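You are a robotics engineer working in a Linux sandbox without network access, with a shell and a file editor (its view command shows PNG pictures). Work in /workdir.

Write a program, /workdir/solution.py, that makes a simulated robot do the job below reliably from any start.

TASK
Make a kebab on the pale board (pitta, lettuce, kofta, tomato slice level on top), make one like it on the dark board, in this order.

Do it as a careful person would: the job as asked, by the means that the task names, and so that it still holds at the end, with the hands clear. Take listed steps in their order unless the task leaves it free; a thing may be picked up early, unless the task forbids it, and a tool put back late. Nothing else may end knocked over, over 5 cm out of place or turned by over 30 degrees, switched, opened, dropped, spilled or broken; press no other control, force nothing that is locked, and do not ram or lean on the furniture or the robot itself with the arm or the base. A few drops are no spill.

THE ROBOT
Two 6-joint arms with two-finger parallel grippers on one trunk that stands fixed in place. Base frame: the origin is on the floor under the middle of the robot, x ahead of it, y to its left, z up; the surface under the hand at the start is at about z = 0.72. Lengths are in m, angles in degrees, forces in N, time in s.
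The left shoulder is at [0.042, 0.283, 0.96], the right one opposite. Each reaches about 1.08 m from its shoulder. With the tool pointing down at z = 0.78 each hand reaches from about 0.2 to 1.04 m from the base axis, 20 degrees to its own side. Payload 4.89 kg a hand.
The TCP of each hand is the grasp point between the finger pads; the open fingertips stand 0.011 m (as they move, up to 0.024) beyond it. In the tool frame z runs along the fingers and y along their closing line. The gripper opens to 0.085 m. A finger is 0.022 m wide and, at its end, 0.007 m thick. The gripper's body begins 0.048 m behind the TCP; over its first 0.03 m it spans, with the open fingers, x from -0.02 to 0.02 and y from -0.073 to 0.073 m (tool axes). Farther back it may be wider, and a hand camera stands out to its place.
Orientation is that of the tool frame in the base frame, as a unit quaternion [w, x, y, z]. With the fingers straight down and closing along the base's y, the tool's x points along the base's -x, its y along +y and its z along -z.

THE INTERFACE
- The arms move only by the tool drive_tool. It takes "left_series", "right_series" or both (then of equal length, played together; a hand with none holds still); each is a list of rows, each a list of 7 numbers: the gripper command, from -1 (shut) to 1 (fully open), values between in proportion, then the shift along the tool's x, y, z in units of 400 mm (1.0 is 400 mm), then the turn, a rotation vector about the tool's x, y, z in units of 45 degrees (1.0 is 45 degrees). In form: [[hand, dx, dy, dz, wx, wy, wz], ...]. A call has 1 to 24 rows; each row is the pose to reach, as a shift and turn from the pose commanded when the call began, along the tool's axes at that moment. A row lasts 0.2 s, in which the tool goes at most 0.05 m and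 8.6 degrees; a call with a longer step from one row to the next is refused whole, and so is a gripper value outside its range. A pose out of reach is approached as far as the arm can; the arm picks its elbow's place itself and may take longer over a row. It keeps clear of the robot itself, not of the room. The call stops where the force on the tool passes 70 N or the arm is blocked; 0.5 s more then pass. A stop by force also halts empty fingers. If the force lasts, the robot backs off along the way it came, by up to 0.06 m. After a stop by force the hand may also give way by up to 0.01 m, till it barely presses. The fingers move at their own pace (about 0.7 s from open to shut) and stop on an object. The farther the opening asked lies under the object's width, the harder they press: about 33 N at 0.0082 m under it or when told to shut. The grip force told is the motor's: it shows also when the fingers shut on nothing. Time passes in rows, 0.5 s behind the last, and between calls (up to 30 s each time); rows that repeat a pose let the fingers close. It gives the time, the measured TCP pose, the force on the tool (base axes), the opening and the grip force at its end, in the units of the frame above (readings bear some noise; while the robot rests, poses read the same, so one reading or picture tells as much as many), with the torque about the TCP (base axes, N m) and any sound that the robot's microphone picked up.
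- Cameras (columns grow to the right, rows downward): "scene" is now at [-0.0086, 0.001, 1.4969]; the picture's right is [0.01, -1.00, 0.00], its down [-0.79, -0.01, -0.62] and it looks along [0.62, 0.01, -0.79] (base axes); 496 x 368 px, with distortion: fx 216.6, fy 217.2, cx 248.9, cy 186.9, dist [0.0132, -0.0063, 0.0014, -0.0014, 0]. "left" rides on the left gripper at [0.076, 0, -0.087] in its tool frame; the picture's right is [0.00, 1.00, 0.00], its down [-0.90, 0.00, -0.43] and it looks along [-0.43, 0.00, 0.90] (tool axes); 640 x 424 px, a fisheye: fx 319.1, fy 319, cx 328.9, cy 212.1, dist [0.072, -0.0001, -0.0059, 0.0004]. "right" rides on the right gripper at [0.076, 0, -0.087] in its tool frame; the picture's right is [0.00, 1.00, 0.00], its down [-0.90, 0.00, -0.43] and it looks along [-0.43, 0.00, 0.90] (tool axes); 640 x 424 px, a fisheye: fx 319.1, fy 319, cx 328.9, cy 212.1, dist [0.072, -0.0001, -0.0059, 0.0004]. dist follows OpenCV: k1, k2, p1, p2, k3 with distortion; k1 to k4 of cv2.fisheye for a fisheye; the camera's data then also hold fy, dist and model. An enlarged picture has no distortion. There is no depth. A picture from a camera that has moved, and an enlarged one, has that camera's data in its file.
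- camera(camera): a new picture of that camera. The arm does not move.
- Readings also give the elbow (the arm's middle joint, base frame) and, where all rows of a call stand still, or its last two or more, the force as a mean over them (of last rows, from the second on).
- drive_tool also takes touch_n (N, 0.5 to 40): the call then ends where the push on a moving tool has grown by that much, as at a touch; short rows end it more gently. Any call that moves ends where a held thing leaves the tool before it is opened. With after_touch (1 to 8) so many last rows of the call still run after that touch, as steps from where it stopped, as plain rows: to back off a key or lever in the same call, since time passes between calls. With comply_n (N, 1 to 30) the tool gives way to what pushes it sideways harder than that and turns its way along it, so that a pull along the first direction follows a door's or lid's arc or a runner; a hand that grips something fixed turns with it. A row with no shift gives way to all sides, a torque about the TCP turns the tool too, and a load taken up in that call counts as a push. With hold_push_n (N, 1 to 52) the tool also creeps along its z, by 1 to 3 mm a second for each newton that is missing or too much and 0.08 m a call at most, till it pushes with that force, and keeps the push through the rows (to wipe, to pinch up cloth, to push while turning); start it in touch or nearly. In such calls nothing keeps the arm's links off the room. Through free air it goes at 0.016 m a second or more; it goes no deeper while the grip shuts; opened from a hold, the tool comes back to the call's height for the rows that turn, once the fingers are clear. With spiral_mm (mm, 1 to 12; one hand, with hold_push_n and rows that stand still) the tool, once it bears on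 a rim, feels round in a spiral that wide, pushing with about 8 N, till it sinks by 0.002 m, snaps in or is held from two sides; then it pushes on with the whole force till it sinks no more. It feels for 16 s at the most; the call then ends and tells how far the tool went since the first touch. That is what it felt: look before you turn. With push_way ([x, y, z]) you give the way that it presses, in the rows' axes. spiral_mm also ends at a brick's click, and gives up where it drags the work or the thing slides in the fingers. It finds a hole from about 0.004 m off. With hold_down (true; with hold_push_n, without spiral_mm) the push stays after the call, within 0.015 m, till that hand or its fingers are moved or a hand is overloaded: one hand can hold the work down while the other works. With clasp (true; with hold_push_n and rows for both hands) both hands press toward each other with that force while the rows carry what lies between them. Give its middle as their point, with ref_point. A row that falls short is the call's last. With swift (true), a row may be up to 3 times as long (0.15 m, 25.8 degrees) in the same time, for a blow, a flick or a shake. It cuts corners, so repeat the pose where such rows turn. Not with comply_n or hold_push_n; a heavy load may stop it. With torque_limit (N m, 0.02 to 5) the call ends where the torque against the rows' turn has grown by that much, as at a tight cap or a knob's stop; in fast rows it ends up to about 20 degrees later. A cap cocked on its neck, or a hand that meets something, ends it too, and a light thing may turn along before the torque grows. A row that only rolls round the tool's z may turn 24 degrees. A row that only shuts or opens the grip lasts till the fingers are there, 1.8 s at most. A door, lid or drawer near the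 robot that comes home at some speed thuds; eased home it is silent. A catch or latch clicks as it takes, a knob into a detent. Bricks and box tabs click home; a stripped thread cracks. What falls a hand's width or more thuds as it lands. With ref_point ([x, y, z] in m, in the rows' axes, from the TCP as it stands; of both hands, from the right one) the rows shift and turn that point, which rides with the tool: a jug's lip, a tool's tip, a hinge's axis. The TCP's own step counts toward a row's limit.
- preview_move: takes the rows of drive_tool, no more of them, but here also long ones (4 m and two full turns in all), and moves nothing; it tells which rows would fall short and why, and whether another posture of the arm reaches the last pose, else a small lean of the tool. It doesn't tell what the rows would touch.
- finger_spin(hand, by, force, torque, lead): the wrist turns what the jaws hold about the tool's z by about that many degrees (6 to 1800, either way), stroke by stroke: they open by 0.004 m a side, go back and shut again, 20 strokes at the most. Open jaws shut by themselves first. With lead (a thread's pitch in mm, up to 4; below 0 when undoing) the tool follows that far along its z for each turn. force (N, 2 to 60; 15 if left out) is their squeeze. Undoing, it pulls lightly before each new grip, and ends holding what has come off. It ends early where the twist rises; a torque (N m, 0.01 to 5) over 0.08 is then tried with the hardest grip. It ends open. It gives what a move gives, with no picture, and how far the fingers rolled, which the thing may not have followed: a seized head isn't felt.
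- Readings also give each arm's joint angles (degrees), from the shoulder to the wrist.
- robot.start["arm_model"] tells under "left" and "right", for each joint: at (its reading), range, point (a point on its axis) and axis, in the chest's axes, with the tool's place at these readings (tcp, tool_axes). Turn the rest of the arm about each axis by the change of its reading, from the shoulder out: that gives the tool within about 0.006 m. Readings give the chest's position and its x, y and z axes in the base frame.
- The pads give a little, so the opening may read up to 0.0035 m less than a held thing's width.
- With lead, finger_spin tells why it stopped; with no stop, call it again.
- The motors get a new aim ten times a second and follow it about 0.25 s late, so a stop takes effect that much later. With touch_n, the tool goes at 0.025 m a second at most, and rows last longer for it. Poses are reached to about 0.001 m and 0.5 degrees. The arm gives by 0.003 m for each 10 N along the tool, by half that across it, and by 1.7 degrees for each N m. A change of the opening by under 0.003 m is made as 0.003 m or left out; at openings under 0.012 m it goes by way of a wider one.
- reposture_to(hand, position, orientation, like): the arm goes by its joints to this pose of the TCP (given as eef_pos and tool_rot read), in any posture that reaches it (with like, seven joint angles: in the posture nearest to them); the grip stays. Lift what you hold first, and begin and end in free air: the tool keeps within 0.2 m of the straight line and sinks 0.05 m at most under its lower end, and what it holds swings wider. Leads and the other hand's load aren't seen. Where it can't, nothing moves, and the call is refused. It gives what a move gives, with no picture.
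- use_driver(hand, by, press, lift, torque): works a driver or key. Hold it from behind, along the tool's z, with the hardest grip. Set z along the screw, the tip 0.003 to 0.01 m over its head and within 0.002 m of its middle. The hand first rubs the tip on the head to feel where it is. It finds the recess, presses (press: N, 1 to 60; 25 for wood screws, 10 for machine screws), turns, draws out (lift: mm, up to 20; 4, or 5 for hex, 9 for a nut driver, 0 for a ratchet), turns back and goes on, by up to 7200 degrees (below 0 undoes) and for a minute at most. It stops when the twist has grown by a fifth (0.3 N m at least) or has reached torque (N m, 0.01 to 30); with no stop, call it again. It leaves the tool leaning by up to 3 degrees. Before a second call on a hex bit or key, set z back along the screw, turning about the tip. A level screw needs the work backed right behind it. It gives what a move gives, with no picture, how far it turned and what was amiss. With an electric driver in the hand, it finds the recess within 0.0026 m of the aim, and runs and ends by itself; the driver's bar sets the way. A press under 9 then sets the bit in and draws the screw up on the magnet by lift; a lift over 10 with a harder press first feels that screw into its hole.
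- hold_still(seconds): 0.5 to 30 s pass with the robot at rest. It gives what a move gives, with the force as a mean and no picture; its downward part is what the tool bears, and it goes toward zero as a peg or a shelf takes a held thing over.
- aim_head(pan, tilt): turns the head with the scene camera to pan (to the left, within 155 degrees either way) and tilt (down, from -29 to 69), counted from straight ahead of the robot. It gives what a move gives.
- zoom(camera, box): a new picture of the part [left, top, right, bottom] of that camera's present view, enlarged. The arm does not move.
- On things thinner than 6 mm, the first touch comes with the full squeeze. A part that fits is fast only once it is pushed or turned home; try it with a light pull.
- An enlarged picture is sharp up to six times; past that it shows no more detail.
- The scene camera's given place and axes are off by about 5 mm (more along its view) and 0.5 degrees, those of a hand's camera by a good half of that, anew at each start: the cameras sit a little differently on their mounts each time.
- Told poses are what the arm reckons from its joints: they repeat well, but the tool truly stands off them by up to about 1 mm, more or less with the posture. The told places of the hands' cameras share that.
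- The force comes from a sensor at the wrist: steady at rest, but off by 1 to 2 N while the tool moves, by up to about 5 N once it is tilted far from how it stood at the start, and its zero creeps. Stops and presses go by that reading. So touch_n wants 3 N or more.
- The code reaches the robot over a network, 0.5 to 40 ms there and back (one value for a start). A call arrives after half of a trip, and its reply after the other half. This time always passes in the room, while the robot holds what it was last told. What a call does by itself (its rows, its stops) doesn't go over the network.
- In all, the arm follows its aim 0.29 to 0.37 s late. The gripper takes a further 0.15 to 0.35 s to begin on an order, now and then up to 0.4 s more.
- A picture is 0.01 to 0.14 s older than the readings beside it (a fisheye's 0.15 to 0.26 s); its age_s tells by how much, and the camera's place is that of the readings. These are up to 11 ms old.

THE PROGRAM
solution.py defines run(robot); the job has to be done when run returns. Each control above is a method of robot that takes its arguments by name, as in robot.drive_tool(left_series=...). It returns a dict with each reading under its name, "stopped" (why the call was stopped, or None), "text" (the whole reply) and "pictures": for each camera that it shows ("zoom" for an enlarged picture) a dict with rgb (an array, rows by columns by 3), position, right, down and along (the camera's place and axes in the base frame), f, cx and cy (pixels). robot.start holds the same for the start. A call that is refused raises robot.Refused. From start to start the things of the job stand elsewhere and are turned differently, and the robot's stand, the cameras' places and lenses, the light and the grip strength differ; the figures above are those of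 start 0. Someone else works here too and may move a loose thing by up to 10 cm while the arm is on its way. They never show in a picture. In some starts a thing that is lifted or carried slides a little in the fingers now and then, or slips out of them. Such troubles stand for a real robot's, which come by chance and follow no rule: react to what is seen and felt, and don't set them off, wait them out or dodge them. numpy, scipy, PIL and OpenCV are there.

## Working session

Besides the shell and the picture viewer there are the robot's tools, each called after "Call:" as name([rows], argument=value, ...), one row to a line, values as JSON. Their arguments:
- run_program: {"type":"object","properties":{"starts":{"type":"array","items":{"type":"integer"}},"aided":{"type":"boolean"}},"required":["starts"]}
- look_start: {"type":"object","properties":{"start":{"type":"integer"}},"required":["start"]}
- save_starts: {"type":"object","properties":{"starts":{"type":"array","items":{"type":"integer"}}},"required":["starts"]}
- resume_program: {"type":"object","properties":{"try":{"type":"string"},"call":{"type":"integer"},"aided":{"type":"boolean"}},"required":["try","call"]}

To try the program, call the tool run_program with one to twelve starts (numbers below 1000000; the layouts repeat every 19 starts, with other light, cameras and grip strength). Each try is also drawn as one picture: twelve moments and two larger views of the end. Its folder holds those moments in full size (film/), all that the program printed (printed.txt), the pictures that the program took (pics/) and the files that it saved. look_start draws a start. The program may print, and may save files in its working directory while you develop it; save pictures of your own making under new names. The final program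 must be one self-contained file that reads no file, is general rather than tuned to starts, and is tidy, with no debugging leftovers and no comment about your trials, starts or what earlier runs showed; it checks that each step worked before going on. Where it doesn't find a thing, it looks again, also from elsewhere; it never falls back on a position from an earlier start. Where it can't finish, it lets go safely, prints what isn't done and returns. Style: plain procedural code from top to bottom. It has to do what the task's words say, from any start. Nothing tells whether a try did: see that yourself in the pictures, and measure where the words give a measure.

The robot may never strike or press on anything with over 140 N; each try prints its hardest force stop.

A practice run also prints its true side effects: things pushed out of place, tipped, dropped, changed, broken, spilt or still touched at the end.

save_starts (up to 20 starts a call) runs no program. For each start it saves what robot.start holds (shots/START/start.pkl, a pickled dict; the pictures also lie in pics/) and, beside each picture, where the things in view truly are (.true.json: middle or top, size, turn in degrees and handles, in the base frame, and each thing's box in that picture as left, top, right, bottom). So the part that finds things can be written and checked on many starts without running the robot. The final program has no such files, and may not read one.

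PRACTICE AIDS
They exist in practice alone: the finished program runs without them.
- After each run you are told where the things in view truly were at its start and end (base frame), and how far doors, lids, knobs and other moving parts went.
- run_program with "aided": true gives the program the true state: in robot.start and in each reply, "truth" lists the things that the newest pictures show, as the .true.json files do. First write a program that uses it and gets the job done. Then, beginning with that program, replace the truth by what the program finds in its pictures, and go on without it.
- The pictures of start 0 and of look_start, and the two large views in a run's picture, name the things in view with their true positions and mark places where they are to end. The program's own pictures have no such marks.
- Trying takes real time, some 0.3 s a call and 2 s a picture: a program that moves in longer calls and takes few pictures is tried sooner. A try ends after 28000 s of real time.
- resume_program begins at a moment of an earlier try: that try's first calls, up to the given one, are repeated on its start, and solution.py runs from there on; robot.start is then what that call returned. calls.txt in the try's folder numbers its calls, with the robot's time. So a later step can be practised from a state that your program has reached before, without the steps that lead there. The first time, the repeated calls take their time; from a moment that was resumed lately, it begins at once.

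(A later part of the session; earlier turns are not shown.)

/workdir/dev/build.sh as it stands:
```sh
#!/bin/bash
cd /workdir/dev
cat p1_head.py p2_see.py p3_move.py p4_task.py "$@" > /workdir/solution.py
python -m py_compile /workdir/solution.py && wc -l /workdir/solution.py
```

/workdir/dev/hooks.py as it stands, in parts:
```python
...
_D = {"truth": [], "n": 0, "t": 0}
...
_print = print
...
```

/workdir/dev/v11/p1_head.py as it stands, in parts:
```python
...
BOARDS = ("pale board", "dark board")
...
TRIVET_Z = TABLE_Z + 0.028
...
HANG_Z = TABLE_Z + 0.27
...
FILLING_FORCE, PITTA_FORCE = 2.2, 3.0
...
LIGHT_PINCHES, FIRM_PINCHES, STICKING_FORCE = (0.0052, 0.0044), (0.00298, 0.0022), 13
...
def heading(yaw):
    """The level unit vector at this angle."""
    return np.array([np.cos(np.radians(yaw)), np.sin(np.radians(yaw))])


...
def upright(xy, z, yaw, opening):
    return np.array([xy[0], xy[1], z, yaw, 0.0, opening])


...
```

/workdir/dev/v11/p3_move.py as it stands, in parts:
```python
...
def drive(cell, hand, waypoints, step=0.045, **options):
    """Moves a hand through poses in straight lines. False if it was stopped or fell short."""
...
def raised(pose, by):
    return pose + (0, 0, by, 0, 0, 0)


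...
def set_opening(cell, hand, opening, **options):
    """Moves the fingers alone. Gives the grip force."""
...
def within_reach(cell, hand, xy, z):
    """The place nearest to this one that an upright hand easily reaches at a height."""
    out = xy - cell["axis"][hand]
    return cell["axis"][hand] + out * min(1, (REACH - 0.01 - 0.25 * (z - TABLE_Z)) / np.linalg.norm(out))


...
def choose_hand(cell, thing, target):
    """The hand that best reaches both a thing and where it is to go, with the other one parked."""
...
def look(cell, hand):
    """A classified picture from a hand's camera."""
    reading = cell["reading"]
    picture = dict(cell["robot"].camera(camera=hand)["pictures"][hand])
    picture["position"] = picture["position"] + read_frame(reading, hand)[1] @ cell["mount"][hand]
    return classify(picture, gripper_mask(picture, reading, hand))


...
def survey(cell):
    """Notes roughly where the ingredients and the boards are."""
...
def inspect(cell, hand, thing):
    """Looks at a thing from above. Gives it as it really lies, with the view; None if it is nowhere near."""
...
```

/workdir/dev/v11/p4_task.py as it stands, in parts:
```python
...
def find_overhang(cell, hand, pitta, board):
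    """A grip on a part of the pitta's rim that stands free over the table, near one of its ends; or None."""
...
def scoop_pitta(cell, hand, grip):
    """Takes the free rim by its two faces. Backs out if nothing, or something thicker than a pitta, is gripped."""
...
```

View /tmp/a.png

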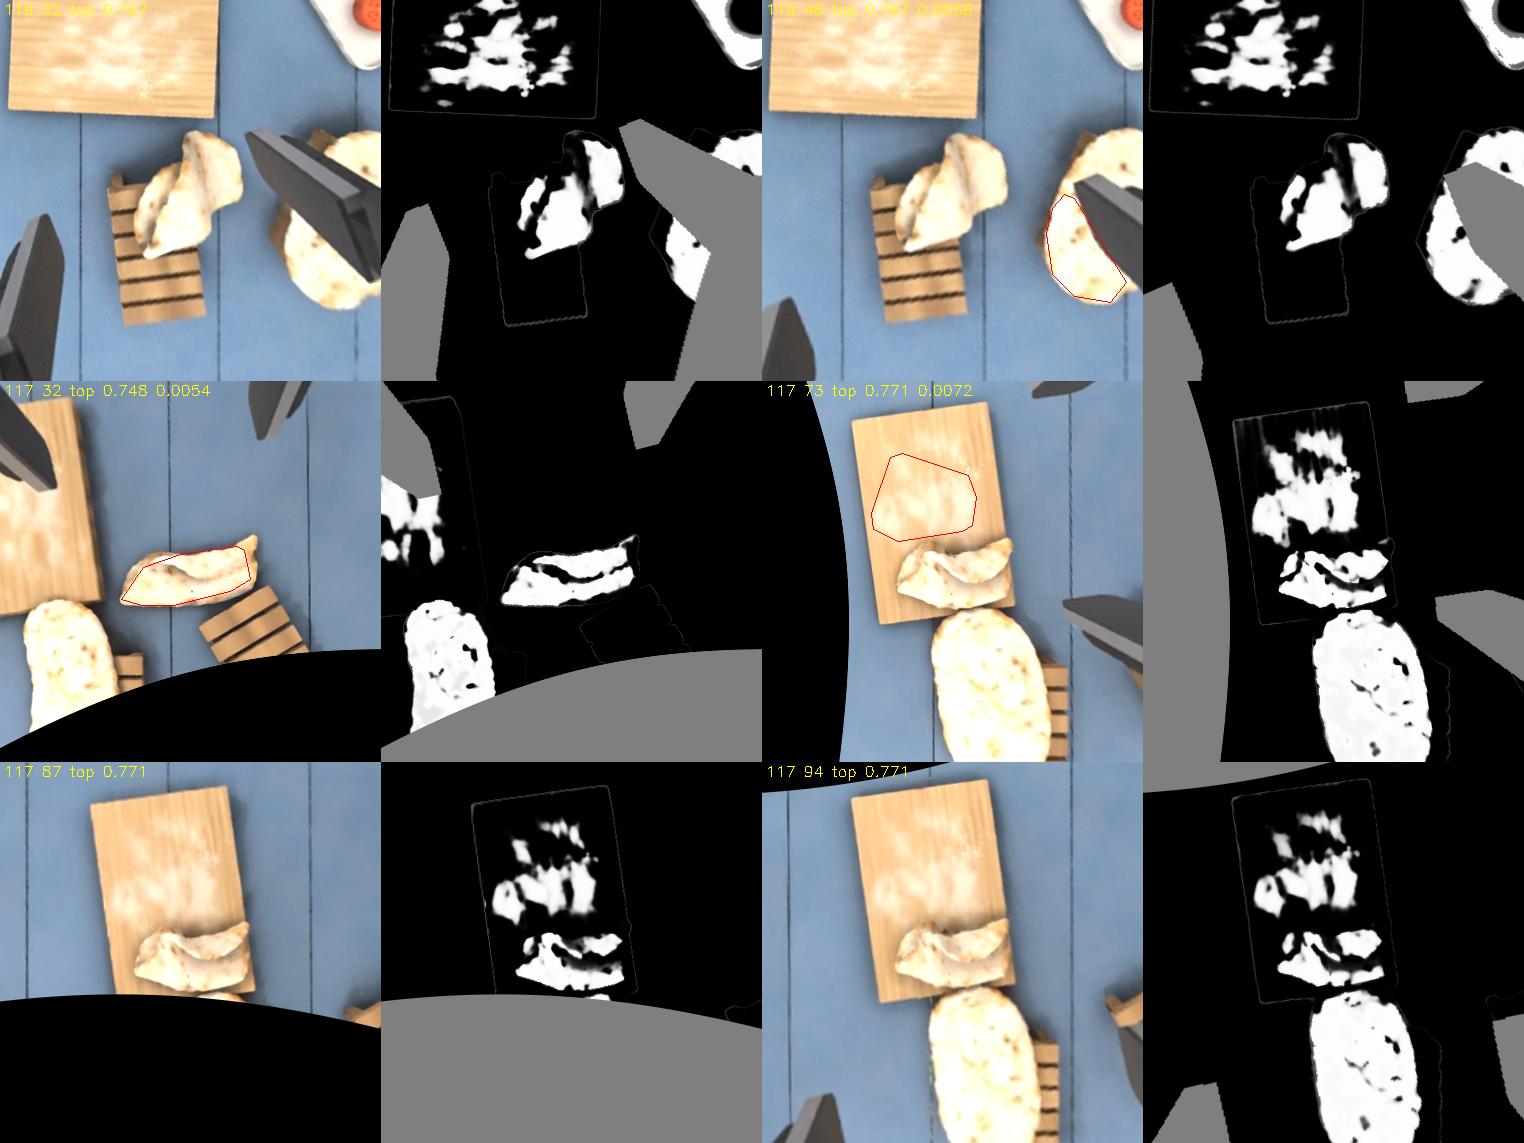

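```bash
cd /workdir/dev; for s in 114 116 120; do echo $s; grep -E "TRUTH.*warm pitta|inspect|gather_pitta|choose_gather" ../runs/101_start$s/log.txt | sed -n 3,26p | cut -c1-215; done
```

```text
114
 inspect: pitta [0.526 0.399] yaw 100 z 0.7480 fit 0.77 | err [ 2. -4.] true z 0.751 yaw None
      TRUTH t=41.9 warm pitta [0.529, 0.374, 0.89] yaw None tilt None top 1.006 corners [[0.576, 0.387, 0.883], [0.481, 0.364, 0.85], [0.483, 0.36, 0.847], [0.576, 0.381, 0.859]]
      TRUTH t=44.8 warm pitta [0.652, 0.159, 0.744] yaw None tilt None top 0.759 corners [[0.704, 0.201, 0.74], [0.574, 0.165, 0.744], [0.585, 0.138, 0.742], [0.712, 0.128, 0.73]]
 inspect: HEAP [0.6544 0.1564] area 0.0085
 choose_gather: [0.7066 0.1884] az 258
      TRUTH t=60.9 warm pitta [0.674, 0.156, 0.74] yaw None tilt None top 0.756 corners [[0.722, 0.201, 0.724], [0.598, 0.174, 0.748], [0.609, 0.135, 0.742], [0.732, 0.131, 0.723]]
      TRUTH t=62.4 warm pitta [0.679, 0.156, 0.739] yaw None tilt None top 0.756 corners [[0.725, 0.2, 0.722], [0.604, 0.174, 0.748], [0.614, 0.135, 0.742], [0.734, 0.131, 0.722]]
 gather_pitta: False
      TRUTH t=74.8 warm pitta [0.611, 0.2, 0.744] yaw None tilt None top 0.757 corners [[0.655, 0.252, 0.742], [0.535, 0.191, 0.743], [0.564, 0.159, 0.742], [0.681, 0.208, 0.741]]
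 inspect: HEAP [0.6231 0.1976] area 0.0099
 choose_gather: [0.6669 0.2433] az 242
      TRUTH t=85.0 warm pitta [0.615, 0.199, 0.744] yaw None tilt None top 0.757 corners [[0.665, 0.246, 0.741], [0.543, 0.204, 0.75], [0.561, 0.168, 0.742], [0.662, 0.169, 0.739]]
 gather_pitta: False
 inspect: HEAP [0.6172 0.2006] area 0.0082
 choose_gather: [0.6631 0.1636] az 110
      TRUTH t=118.5 warm pitta [0.623, 0.204, 0.743] yaw None tilt None top 0.756 corners [[0.656, 0.257, 0.745], [0.55, 0.198, 0.749], [0.573, 0.167, 0.742], [0.672, 0.171, 0.742]]
 gather_pitta: False
 inspect: HEAP [0.624  0.1941] area 0.0095
 choose_gather: [0.6152 0.1446] az 82
      TRUTH t=143.9 warm pitta [0.626, 0.207, 0.743] yaw None tilt None top 0.756 corners [[0.658, 0.261, 0.742], [0.571, 0.187, 0.739], [0.601, 0.16, 0.74], [0.67, 0.196, 0.739]]
 gather_pitta: True
      TRUTH t=152.1 warm pitta [0.636, 0.264, 0.912] yaw None tilt None top 0.997 corners [[0.604, 0.276, 0.857], [0.593, 0.242, 0.886], [0.672, 0.235, 0.893], [0.663, 0.263, 0.889]]
      TRUTH t=153.3 warm pitta [0.624, 0.178, 0.911] yaw None tilt None top 0.996 corners [[0.656, 0.185, 0.883], [0.588, 0.176, 0.857], [0.591, 0.143, 0.871], [0.669, 0.168, 0.911]]
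      TRUTH t=None warm pitta [0.625, 0.185, 0.91] yaw None tilt None top 0.996 corners [[0.659, 0.192, 0.884], [0.591, 0.191, 0.85], [0.593, 0.154, 0.88], [0.668, 0.168, 0.919]]
116
 inspect: pitta [0.538 0.467] yaw 111 z 0.7480 fit 0.74 | err [ 2. -4.] true z 0.751 yaw None
      TRUTH t=35.8 warm pitta [0.547, 0.444, 0.897] yaw None tilt None top 1.006 corners [[0.592, 0.464, 0.891], [0.503, 0.427, 0.913], [0.506, 0.42, 0.853], [0.593, 0.459, 0.845]]
      TRUTH t=38.2 warm pitta [0.52, 0.36, 0.741] yaw None tilt None top 0.76 corners [[0.495, 0.43, 0.739], [0.462, 0.375, 0.722], [0.521, 0.308, 0.749], [0.58, 0.371, 0.733]]
 inspect: HEAP [0.5174 0.3644] area 0.0099
 choose_gather: [0.4864 0.3154] az 407
      TRUTH t=56.3 warm pitta [0.514, 0.365, 0.739] yaw None tilt None top 0.763 corners [[0.502, 0.426, 0.738], [0.458, 0.388, 0.725], [0.488, 0.311, 0.74], [0.572, 0.362, 0.722]]
 gather_pitta: True
      TRUTH t=65.1 warm pitta [0.575, 0.417, 0.959] yaw None tilt None top 1.011 corners [[0.598, 0.455, 0.929], [0.526, 0.404, 0.931], [0.548, 0.38, 0.984], [0.626, 0.42, 0.958]]
      TRUTH t=69.5 warm pitta [0.5, 0.222, 0.957] yaw None tilt None top 1.01 corners [[0.495, 0.266, 0.984], [0.464, 0.186, 0.959], [0.508, 0.177, 0.927], [0.519, 0.266, 0.939]]
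      TRUTH t=72.0 warm pitta [0.489, 0.114, 0.935] yaw None tilt None top 0.988 corners [[0.484, 0.159, 0.962], [0.453, 0.079, 0.936], [0.498, 0.07, 0.905], [0.509, 0.157, 0.904]]
      TRUTH t=76.2 warm pitta [0.492, 0.269, 0.748] yaw None tilt None top 0.768 corners [[0.479, 0.327, 0.74], [0.458, 0.234, 0.74], [0.525, 0.216, 0.751], [0.507, 0.308, 0.743]]
      TRUTH t=78.3 warm pitta [0.505, 0.269, 0.747] yaw None tilt None top 0.763 corners [[0.499, 0.324, 0.749], [0.465, 0.233, 0.741], [0.526, 0.211, 0.746], [0.521, 0.319, 0.745]]
      TRUTH t=82.2 warm pitta [0.502, 0.271, 0.745] yaw None tilt None top 0.757 corners [[0.48, 0.321, 0.745], [0.469, 0.229, 0.744], [0.526, 0.212, 0.746], [0.516, 0.322, 0.745]]
 inspect: HEAP [0.4939 0.262 ] area 0.0094
 choose_gather: [0.506 0.331] az 275
 gather_pitta: True
      TRUTH t=130.6 warm pitta [0.521, 0.193, 0.965] yaw None tilt None top 1.005 corners [[0.514, 0.238, 0.992], [0.495, 0.173, 0.929], [0.516, 0.155, 0.927], [0.558, 0.157, 0.94]]
      TRUTH t=131.7 warm pitta [0.487, 0.213, 0.964] yaw None tilt None top 1.004 corners [[0.482, 0.259, 0.992], [0.459, 0.195, 0.928], [0.498, 0.17, 0.933], [0.521, 0.174, 0.94]]
      TRUTH t=134.0 warm pitta [0.49, 0.111, 0.943] yaw None tilt None top 0.983 corners [[0.485, 0.157, 0.971], [0.463, 0.093, 0.906], [0.501, 0.068, 0.912], [0.525, 0.072, 0.919]]
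      TRUTH t=138.2 warm pitta [0.481, 0.271, 0.746] yaw None tilt None top 0.762 corners [[0.479, 0.326, 0.752], [0.455, 0.306, 0.741], [0.471, 0.213, 0.744], [0.526, 0.246, 0.742]]
      TRUTH t=140.3 warm pitta [0.463, 0.273, 0.745] yaw None tilt None top 0.757 corners [[0.441, 0.326, 0.743], [0.413, 0.299, 0.745], [0.467, 0.215, 0.744], [0.522, 0.264, 0.741]]
 inspect: HEAP [0.4661 0.2705] area 0.0078
 choose_gather: [0.4485 0.2222] az 406
      TRUTH t=185.6 warm pitta [0.469, 0.267, 0.747] yaw None tilt None top 0.769 corners [[0.478, 0.309, 0.745], [0.428, 0.266, 0.758], [0.457, 0.217, 0.746], [0.527, 0.259, 0.74]]
120
 inspect: pitta [0.508 0.409] yaw 90 z 0.7480 fit 0.77 | err [ 1. -2.] true z 0.751 yaw None
      TRUTH t=31.6 warm pitta [0.508, 0.381, 0.887] yaw None tilt None top 1.007 corners [[0.554, 0.384, 0.905], [0.461, 0.385, 0.871], [0.459, 0.379, 0.842], [0.555, 0.374, 0.856]]
      TRUTH t=33.5 warm pitta [0.541, 0.275, 0.741] yaw None tilt None top 0.758 corners [[0.553, 0.346, 0.722], [0.479, 0.279, 0.741], [0.552, 0.218, 0.747], [0.598, 0.305, 0.728]]
 inspect: HEAP [0.5427 0.2763] area 0.0096
 choose_gather: [0.5796 0.2272] az 132
 gather_pitta: True
      TRUTH t=58.7 warm pitta [0.49, 0.332, 0.97] yaw None tilt None top 1.007 corners [[0.453, 0.362, 0.951], [0.439, 0.349, 0.962], [0.517, 0.29, 0.993], [0.537, 0.325, 0.956]]
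      TRUTH t=62.8 warm pitta [0.534, 0.159, 0.97] yaw None tilt None top 1.008 corners [[0.514, 0.202, 0.955], [0.526, 0.112, 0.952], [0.544, 0.107, 0.964], [0.555, 0.205, 0.993]]
      TRUTH t=65.3 warm pitta [0.506, 0.059, 0.948] yaw None tilt None top 0.986 corners [[0.488, 0.103, 0.934], [0.497, 0.012, 0.93], [0.514, 0.006, 0.942], [0.527, 0.105, 0.971]]
      TRUTH t=69.5 warm pitta [0.556, 0.212, 0.747] yaw None tilt None top 0.77 corners [[0.577, 0.264, 0.747], [0.518, 0.249, 0.741], [0.524, 0.179, 0.74], [0.582, 0.163, 0.762]]
      TRUTH t=71.6 warm pitta [0.549, 0.214, 0.744] yaw None tilt None top 0.756 corners [[0.538, 0.272, 0.741], [0.488, 0.215, 0.741], [0.532, 0.16, 0.74], [0.601, 0.182, 0.747]]
 inspect: HEAP [0.5452 0.2105] area 0.0085
 choose_gather: [0.604 0.187] az 138
      TRUTH t=116.0 warm pitta [0.553, 0.219, 0.743] yaw None tilt None top 0.757 corners [[0.539, 0.274, 0.747], [0.492, 0.208, 0.741], [0.535, 0.169, 0.74], [0.608, 0.191, 0.741]]
 gather_pitta: True
      TRUTH t=123.5 warm pitta [0.5, 0.279, 0.966] yaw None tilt None top 1.006 corners [[0.48, 0.325, 0.946], [0.466, 0.306, 0.945], [0.515, 0.24, 0.947], [0.538, 0.246, 0.994]]
      TRUTH t=127.4 warm pitta [0.54, 0.156, 0.965] yaw None tilt None top 1.006 corners [[0.554, 0.204, 0.994], [0.508, 0.118, 0.944], [0.532, 0.113, 0.944], [0.568, 0.187, 0.945]]
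      TRUTH t=129.9 warm pitta [0.509, 0.057, 0.943] yaw None tilt None top 0.984 corners [[0.522, 0.105, 0.971], [0.476, 0.019, 0.922], [0.5, 0.014, 0.922], [0.536, 0.088, 0.922]]
      TRUTH t=134.0 warm pitta [0.564, 0.209, 0.744] yaw None tilt None top 0.761 corners [[0.573, 0.266, 0.748], [0.519, 0.179, 0.738], [0.582, 0.162, 0.74], [0.616, 0.221, 0.741]]
 inspect: HEAP [0.5655 0.1999] area 0.0084
 choose_gather: [0.523 0.167] az 397
      TRUTH t=176.7 warm pitta [0.56, 0.212, 0.744] yaw None tilt None top 0.76 corners [[0.559, 0.269, 0.75], [0.52, 0.175, 0.743], [0.592, 0.164, 0.74], [0.618, 0.219, 0.74]]
      TRUTH t=190.9 warm pitta [0.566, 0.202, 0.747] yaw None tilt None top 0.769 corners [[0.555, 0.249, 0.745], [0.52, 0.168, 0.748], [0.593, 0.165, 0.747], [0.625, 0.214, 0.739]]
 gather_pitta: True
```

```bash
cd /workdir/dev; cat > e43.py <<'E'

LIGHT_PINCHES = (0.0044,); PITTA_FORCE = 0.3; STICKING_FORCE = 99
def make_kebabs(cell):
    survey(cell)
    for k, (board, L) in enumerate(zip(BOARDS, (45, 0))):
        stack = cell["stacks"][board]; thing = cell["stock"]["pitta"].pop(0)
        hand = choose_hand(cell, thing, stack[-1]); thing = inspect(cell, hand, thing)
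        grip = thing and thing["z"] == TRIVET_Z and find_overhang(cell, hand, thing, stack[0])
        if not grip or not scoop_pitta(cell, hand, grip): _print("no grip"); continue
        out = [f"L{L} lean {grip['lean']:.0f} w {cell['reading'][hand + '_width']} gf {cell['reading'][hand + '_grip_force']} :"]
        start = cell["pose"][hand]; lean = np.sign(start[4]) * L
        forward = np.array([*heading(grip["azimuth"]), 0, 0, 0, 0])
        arc = []
        for cos, sin in heading(np.arange(15, 76, 15)).T:
            p = raised(start + 0.135 * (1 - cos) * forward, 0.15 * sin); p[4] = lean + cos * (start[4] - lean); arc.append(p)
        hang = upright(within_reach(cell, hand, start[:2] + 0.09 * forward[:2], HANG_Z), HANG_Z, start[3], start[5]); hang[4] = lean
        drive(cell, hand, arc + [hang], step=0.03); out.append(cell["reading"][hand + "_grip_force"])
        away = hang.copy(); away[:2] = (0.55, 0.0) if k == 0 else (0.55, 0.2)
        for n in range(8):
            drive(cell, hand, [away + (0.12 * (n % 2), -0.12 * (n % 2), 0, 0, 0, 0)], step=0.035)
            cell["reading"] = cell["robot"].hold_still(seconds=1.5); out.append(cell["reading"][hand + "_grip_force"])
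        look(cell, hand); out.append(f"top {max([t['top_z'] for t in _D['now'] if t['name'] == 'warm pitta'], default=0)} F {cell['reading'][hand + '_force'][2]}")
        _print(*out)
        set_opening(cell, hand, 0.03)
    return None
E
./build.sh hooks.py e43.py
```

```text
1237 /workdir/solution.py
```

Call:
run_program(starts=[114,115,116,119,121,122,123,124], aided=true)

```text
start 114: the program ran to its end; ended at 115 s after 63 calls; force stops 0; side effects: none; picture: runs/102_start114/film.png
truly, at the start (base frame, m): warm pitta middle [0.524, 0.403, 0.751]; warm pitta middle [0.839, 0.341, 0.751]; cos lettuce leaf middle [0.555, -0.323, 0.732], turned -89.0 degrees; cos lettuce leaf middle [0.653, -0.321, 0.732], turned -89.0 degrees; lamb kofta middle [0.401, -0.33, 0.734]; lamb kofta middle [0.473, -0.331, 0.733]; tomato slice middle [0.738, -0.039, 0.729]; tomato slice middle [0.709, -0.109, 0.729]; pale board middle [0.622, 0.167, 0.729], turned -87.0 degrees; dark board middle [0.485, -0.055, 0.729], turned 168.0 degrees; white fillings tray middle [0.531, -0.325, 0.726], turned -89.0 degrees; slatted trivet middle [0.524, 0.403, 0.734], turned -83.0 degrees; white tomato dish middle [0.724, -0.074, 0.724], turned -112.0 degrees; slatted trivet middle [0.839, 0.341, 0.734], turned -71.0 degrees
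truly, at the end (base frame, m): warm pitta middle [0.654, -0.115, 0.727]; warm pitta middle [0.656, 0.088, 0.737]; cos lettuce leaf middle [0.555, -0.323, 0.732], turned -89.0 degrees; cos lettuce leaf middle [0.653, -0.321, 0.732], turned -89.0 degrees; lamb kofta middle [0.401, -0.33, 0.734]; lamb kofta middle [0.473, -0.331, 0.733]; tomato slice middle [0.738, -0.039, 0.729]; tomato slice middle [0.708, -0.109, 0.729]; pale board middle [0.622, 0.167, 0.729], turned -87.0 degrees; dark board middle [0.485, -0.055, 0.729], turned 168.0 degrees; slatted trivet middle [0.524, 0.403, 0.734], turned -83.0 degrees; white fillings tray middle [0.531, -0.325, 0.726], turned -89.0 degrees
L45 lean -60 w 0.0008 gf 22.4 : 22.3 22.6 22.4 22.3 22.5 23.2 22.8 22.4 22.7 top 1.001 F -0.2
L0 lean -60 w 0.0008 gf 22.7 : 22.3 22.5 22.0 22.0 22.6 22.1 22.3 22.4 22.0 top 1.004 F -0.7
Both kebabs are made.

start 115: the program ran to its end; ended at 114 s after 64 calls; force stops 0; side effects: none; picture: runs/102_start115/film.png
truly, at the start (base frame, m): warm pitta middle [0.484, 0.404, 0.751]; warm pitta middle [0.777, 0.371, 0.751]; cos lettuce leaf middle [0.535, -0.346, 0.732], turned -105.0 degrees; cos lettuce leaf middle [0.631, -0.371, 0.732], turned -105.0 degrees; lamb kofta middle [0.386, -0.31, 0.734]; lamb kofta middle [0.455, -0.33, 0.733]; tomato slice middle [0.723, 0.197, 0.729]; tomato slice middle [0.736, 0.122, 0.729]; pale board middle [0.435, 0.21, 0.729], turned -25.0 degrees; dark board middle [0.461, -0.011, 0.729], turned 178.0 degrees; white fillings tray middle [0.513, -0.341, 0.726], turned -105.0 degrees; slatted trivet middle [0.484, 0.403, 0.734], turned -55.0 degrees; white tomato dish middle [0.729, 0.159, 0.724], turned -80.0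 degrees; slatted trivet middle [0.777, 0.372, 0.734], turned -80.0 degrees
truly, at the end (base frame, m): warm pitta middle [0.685, -0.1, 0.726]; warm pitta middle [0.653, 0.07, 0.728]; cos lettuce leaf middle [0.535, -0.346, 0.732], turned -105.0 degrees; cos lettuce leaf middle [0.631, -0.371, 0.732], turned -105.0 degrees; lamb kofta middle [0.386, -0.31, 0.734]; lamb kofta middle [0.455, -0.33, 0.733]; tomato slice middle [0.723, 0.197, 0.729]; tomato slice middle [0.735, 0.124, 0.729]; pale board middle [0.435, 0.21, 0.729], turned -25.0 degrees; dark board middle [0.461, -0.011, 0.729], turned 178.0 degrees; slatted trivet middle [0.484, 0.403, 0.734], turned -55.0 degrees; white fillings tray middle [0.513, -0.341, 0.726], turned -105.0 degrees
L45 lean -60 w 0.0009 gf 19.1 : 19.0 19.6 19.7 19.1 18.9 19.4 19.6 18.9 19.4 top 0.998 F -0.1
L0 lean -60 w 0.0009 gf 19.0 : 19.2 19.6 19.2 19.7 19.3 19.7 19.1 19.5 19.7 top 1.003 F 0.1
Both kebabs are made.

start 116: the program ran to its end; ended at 115 s after 66 calls; force stops 0; side effects: none; picture: runs/102_start116/film.png
truly, at the start (base frame, m): warm pitta middle [0.536, 0.471, 0.751]; warm pitta middle [0.807, 0.341, 0.751]; cos lettuce leaf middle [0.621, -0.28, 0.732], turned -89.0 degrees; cos lettuce leaf middle [0.72, -0.278, 0.732], turned -89.0 degrees; lamb kofta middle [0.468, -0.286, 0.734]; lamb kofta middle [0.539, -0.287, 0.733]; tomato slice middle [0.878, 0.063, 0.729]; tomato slice middle [0.841, -0.003, 0.729]; pale board middle [0.487, 0.238, 0.729], turned 93.0 degrees; dark board middle [0.678, -0.035, 0.729], turned -88.0 degrees; white fillings tray middle [0.598, -0.282, 0.726], turned -89.0 degrees; slatted trivet middle [0.808, 0.341, 0.734], turned -123.0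 degrees; slatted trivet middle [0.536, 0.47, 0.734], turned -70.0 degrees; white tomato dish middle [0.859, 0.03, 0.724], turned -120.0 degrees
truly, at the end (base frame, m): warm pitta middle [0.701, -0.094, 0.745]; warm pitta middle [0.679, 0.113, 0.731]; cos lettuce leaf middle [0.621, -0.28, 0.732], turned -89.0 degrees; cos lettuce leaf middle [0.72, -0.278, 0.732], turned -89.0 degrees; lamb kofta middle [0.468, -0.286, 0.734]; lamb kofta middle [0.539, -0.287, 0.733]; tomato slice middle [0.878, 0.063, 0.729]; tomato slice middle [0.841, -0.003, 0.729]; pale board middle [0.487, 0.238, 0.729], turned 93.0 degrees; dark board middle [0.678, -0.035, 0.729], turned -88.0 degrees; slatted trivet middle [0.536, 0.47, 0.734], turned -70.0 degrees; white fillings tray middle [0.598, -0.282, 0.726], turned -89.0 degrees
L45 lean -60 w 0.0008 gf 22.7 : 22.1 22.4 21.7 22.1 22.4 21.9 21.8 22.3 22.2 top 1.001 F -1.7
L0 lean -52 w 0.0016 gf 12.5 : 11.6 12.1 11.6 11.8 11.6 12.2 11.9 12.2 11.4 top 1.005 F -0.2
Both kebabs are made.

start 119: the program ran to its end; ended at 117 s after 63 calls; force stops 0; side effects: none; picture: runs/102_start119/film.png
truly, at the start (base frame, m): warm pitta middle [0.676, 0.364, 0.751]; warm pitta middle [0.861, 0.327, 0.751]; cos lettuce leaf middle [0.702, -0.382, 0.732], turned -89.0 degrees; cos lettuce leaf middle [0.801, -0.381, 0.732], turned -89.0 degrees; lamb kofta middle [0.549, -0.386, 0.734]; lamb kofta middle [0.62, -0.388, 0.733]; tomato slice middle [0.913, 0.127, 0.729]; tomato slice middle [0.872, 0.062, 0.729]; pale board middle [0.635, 0.163, 0.729], turned 2.0 degrees; dark board middle [0.605, -0.088, 0.729], turned -40.0 degrees; white fillings tray middle [0.679, -0.384, 0.726], turned -89.0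 degrees; slatted trivet middle [0.676, 0.364, 0.734], turned -97.0 degrees
truly, at the end (base frame, m): warm pitta middle [0.801, 0.136, 0.727]; warm pitta middle [0.649, 0.061, 0.73]; cos lettuce leaf middle [0.702, -0.382, 0.732], turned -89.0 degrees; cos lettuce leaf middle [0.801, -0.381, 0.732], turned -89.0 degrees; lamb kofta middle [0.549, -0.386, 0.734]; lamb kofta middle [0.62, -0.388, 0.733]; tomato slice middle [0.913, 0.127, 0.729]; tomato slice middle [0.872, 0.062, 0.729]; pale board middle [0.635, 0.163, 0.729], turned 2.0 degrees; dark board middle [0.605, -0.088, 0.729], turned -40.0 degrees; slatted trivet middle [0.676, 0.364, 0.734], turned -97.0 degrees; white fillings tray middle [0.679, -0.384, 0.726], turned -89.0 degrees
L45 lean -60 w 0.0005 gf 27.9 : 27.6 28.1 27.9 27.4 27.7 27.9 28.1 28.0 27.9 top 0.999 F -3.6
L0 lean -60 w 0.0008 gf 28.5 : 27.8 28.8 28.3 28.4 27.9 27.7 28.8 27.8 28.1 top 1.004 F -1.0
Both kebabs are made.

start 121: the program ran to its end; ended at 119 s after 63 calls; force stops 0; side effects: none; picture: runs/102_start121/film.png
truly, at the start (base frame, m): warm pitta middle [0.573, 0.475, 0.751]; warm pitta middle [0.762, 0.42, 0.751]; cos lettuce leaf middle [0.714, -0.296, 0.732], turned -92.0 degrees; cos lettuce leaf middle [0.813, -0.299, 0.732], turned -92.0 degrees; lamb kofta middle [0.56, -0.294, 0.734]; lamb kofta middle [0.632, -0.299, 0.733]; tomato slice middle [0.779, 0.096, 0.729]; tomato slice middle [0.792, 0.021, 0.729]; pale board middle [0.475, 0.214, 0.729], turned -125.0 degrees; dark board middle [0.517, -0.028, 0.729], turned 169.0 degrees; white fillings tray middle [0.691, -0.297, 0.726], turned -92.0 degrees; slatted trivet middle [0.573, 0.474, 0.734], turned -90.0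 degrees; slatted trivet middle [0.762, 0.421, 0.734], turned -61.0 degrees; white tomato dish middle [0.786, 0.059, 0.724], turned -80.0 degrees
truly, at the end (base frame, m): warm pitta middle [0.697, -0.116, 0.726]; warm pitta middle [0.627, 0.289, 0.729]; cos lettuce leaf middle [0.714, -0.296, 0.732], turned -92.0 degrees; cos lettuce leaf middle [0.813, -0.299, 0.732], turned -92.0 degrees; lamb kofta middle [0.56, -0.294, 0.734]; lamb kofta middle [0.632, -0.299, 0.733]; tomato slice middle [0.779, 0.096, 0.729]; tomato slice middle [0.792, 0.021, 0.729]; pale board middle [0.475, 0.214, 0.729], turned -125.0 degrees; dark board middle [0.517, -0.028, 0.729], turned 169.0 degrees; slatted trivet middle [0.573, 0.474, 0.734], turned -90.0 degrees; slatted trivet middle [0.762, 0.421, 0.734], turned -61.0 degrees
L45 lean -60 w 0.0012 gf 14.4 : 14.4 14.2 14.9 15.1 14.6 14.6 14.4 15.2 14.3 top 1.002 F -2.1
L0 lean -60 w 0.0036 gf 0.5 : 0.2 0.0 0.0 0.1 0.1 0.0 0.1 0.1 0.0 top 0.746 F -1.1
Both kebabs are made.

start 122: the program ran to its end; ended at 119 s after 63 calls; force stops 0; side effects: none; picture: runs/102_start122/film.png
truly, at the start (base frame, m): warm pitta middle [0.474, 0.328, 0.751]; warm pitta middle [0.748, 0.235, 0.751]; cos lettuce leaf middle [0.556, -0.409, 0.732], turned -85.0 degrees; cos lettuce leaf middle [0.654, -0.4, 0.732], turned -85.0 degrees; lamb kofta middle [0.403, -0.424, 0.734]; lamb kofta middle [0.475, -0.421, 0.733]; tomato slice middle [0.767, 0.066, 0.729]; tomato slice middle [0.732, -0.001, 0.729]; pale board middle [0.568, 0.085, 0.729], turned -95.0 degrees; dark board middle [0.452, -0.161, 0.729], turned 98.0 degrees; white fillings tray middle [0.533, -0.412, 0.726], turned -85.0 degrees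; white tomato dish middle [0.749, 0.033, 0.724], turned -117.0 degrees; slatted trivet middle [0.748, 0.236, 0.734], turned -73.0 degrees
truly, at the end (base frame, m): warm pitta middle [0.689, -0.141, 0.727]; warm pitta middle [0.68, 0.089, 0.731]; cos lettuce leaf middle [0.556, -0.409, 0.732], turned -85.0 degrees; cos lettuce leaf middle [0.654, -0.4, 0.732], turned -85.0 degrees; lamb kofta middle [0.403, -0.424, 0.734]; lamb kofta middle [0.475, -0.421, 0.733]; tomato slice middle [0.767, 0.066, 0.729]; tomato slice middle [0.732, -0.001, 0.729]; pale board middle [0.568, 0.085, 0.729], turned -95.0 degrees; dark board middle [0.452, -0.161, 0.729], turned 98.0 degrees; white fillings tray middle [0.533, -0.412, 0.726], turned -85.0 degrees; slatted trivet middle [0.473, 0.327, 0.734], turned -114.0 degrees
L45 lean -60 w 0.0008 gf 20.5 : 19.7 19.8 20.2 20.7 20.7 20.7 20.1 20.2 20.2 top 1.001 F -1.6
L0 lean -60 w 0.0028 gf 2.0 : 1.0 1.2 1.8 1.4 1.4 1.2 1.5 1.7 1.1 top 1.006 F -0.6
Both kebabs are made.

start 123: the program ran to its end; ended at 117 s after 63 calls; force stops 0; side effects: none; picture: runs/102_start123/film.png
truly, at the start (base frame, m): warm pitta middle [0.446, 0.241, 0.751]; warm pitta middle [0.7, 0.195, 0.751]; cos lettuce leaf middle [0.558, -0.493, 0.732], turned -73.0 degrees; cos lettuce leaf middle [0.653, -0.464, 0.732], turned -73.0 degrees; lamb kofta middle [0.412, -0.541, 0.734]; lamb kofta middle [0.481, -0.522, 0.733]; tomato slice middle [0.75, -0.041, 0.729]; tomato slice middle [0.744, -0.116, 0.729]; pale board middle [0.387, -0.019, 0.729], turned 98.0 degrees; dark board middle [0.566, -0.202, 0.729], turned -86.0 degrees; white fillings tray middle [0.537, -0.501, 0.726], turned -73.0 degrees; slatted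 trivet middle [0.7, 0.196, 0.734], turned -74.0 degrees; slatted trivet middle [0.446, 0.24, 0.734], turned -85.0 degrees; white tomato dish middle [0.747, -0.078, 0.724], turned -94.0 degrees
truly, at the end (base frame, m): warm pitta middle [0.664, -0.13, 0.735]; warm pitta middle [0.65, 0.078, 0.728]; cos lettuce leaf middle [0.558, -0.493, 0.732], turned -73.0 degrees; cos lettuce leaf middle [0.653, -0.464, 0.732], turned -73.0 degrees; lamb kofta middle [0.412, -0.541, 0.734]; lamb kofta middle [0.481, -0.522, 0.733]; tomato slice middle [0.75, -0.041, 0.729]; tomato slice middle [0.744, -0.116, 0.729]; pale board middle [0.387, -0.019, 0.729], turned 98.0 degrees; dark board middle [0.566, -0.202, 0.729], turned -86.0 degrees; white fillings tray middle [0.537, -0.501, 0.726], turned -73.0 degrees; slatted trivet middle [0.446, 0.24, 0.734], turned -85.0 degrees
L45 lean -60 w 0.0008 gf 24.6 : 24.0 24.6 24.6 24.7 24.2 24.3 24.6 24.1 24.1 top 1.001 F -1.5
L0 lean -60 w 0.0027 gf 1.5 : 1.2 0.8 1.0 1.0 1.2 1.5 1.2 1.1 1.5 top 1.008 F -1.0
Both kebabs are made.

start 124: the program ran to its end; ended at 117 s after 63 calls; force stops 0; side effects: none; picture: runs/102_start124/film.png
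truly, at the start (base frame, m): warm pitta middle [0.615, 0.415, 0.751]; warm pitta middle [0.794, 0.447, 0.751]; cos lettuce leaf middle [0.768, -0.316, 0.732], turned -87.0 degrees; cos lettuce leaf middle [0.867, -0.311, 0.732], turned -87.0 degrees; lamb kofta middle [0.615, -0.327, 0.734]; lamb kofta middle [0.686, -0.326, 0.733]; tomato slice middle [0.837, -0.002, 0.729]; tomato slice middle [0.873, -0.069, 0.729]; pale board middle [0.596, 0.194, 0.729], turned 122.0 degrees; dark board middle [0.592, -0.071, 0.729], turned 163.0 degrees; slatted trivet middle [0.614, 0.415, 0.734], turned -116.0 degrees; white fillings tray middle [0.745, -0.319, 0.726], turned -87.0 degrees; slatted trivet middle [0.794, 0.447, 0.734], turned -78.0 degrees
truly, at the end (base frame, m): warm pitta middle [0.661, -0.119, 0.743]; warm pitta middle [0.705, 0.105, 0.729]; cos lettuce leaf middle [0.768, -0.316, 0.732], turned -87.0 degrees; cos lettuce leaf middle [0.867, -0.311, 0.732], turned -87.0 degrees; lamb kofta middle [0.615, -0.327, 0.734]; lamb kofta middle [0.686, -0.326, 0.733]; tomato slice middle [0.837, -0.002, 0.729]; tomato slice middle [0.873, -0.069, 0.729]; pale board middle [0.596, 0.194, 0.729], turned 122.0 degrees; dark board middle [0.592, -0.071, 0.729], turned 163.0 degrees; slatted trivet middle [0.614, 0.415, 0.734], turned -116.0 degrees
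L45 lean -60 w 0.0008 gf 25.6 : 25.3 25.4 24.8 25.9 25.5 25.1 25.8 24.8 25.3 top 1.003 F -0.4
L0 lean -60 w 0.0028 gf 2.4 : 1.3 1.1 1.3 1.8 1.7 1.1 1.4 1.5 1.4 top 1.008 F -0.6
Both kebabs are made.
```

```bash
cd /workdir/dev && cat build.sh && ./build.sh && wc -l /workdir/solution.py && diff /workdir/solution.py v11/solution.py && echo same; ls /workdir/runs | tail -5
```

```text
#!/bin/bash
cd /workdir/dev
cat p1_head.py p2_see.py p3_move.py p4_task.py "$@" > /workdir/solution.py
python -m py_compile /workdir/solution.py && wc -l /workdir/solution.py
1139 /workdir/solution.py
1139 /workdir/solution.py
same
102_start119
102_start121
102_start122
102_start123
102_start124
```

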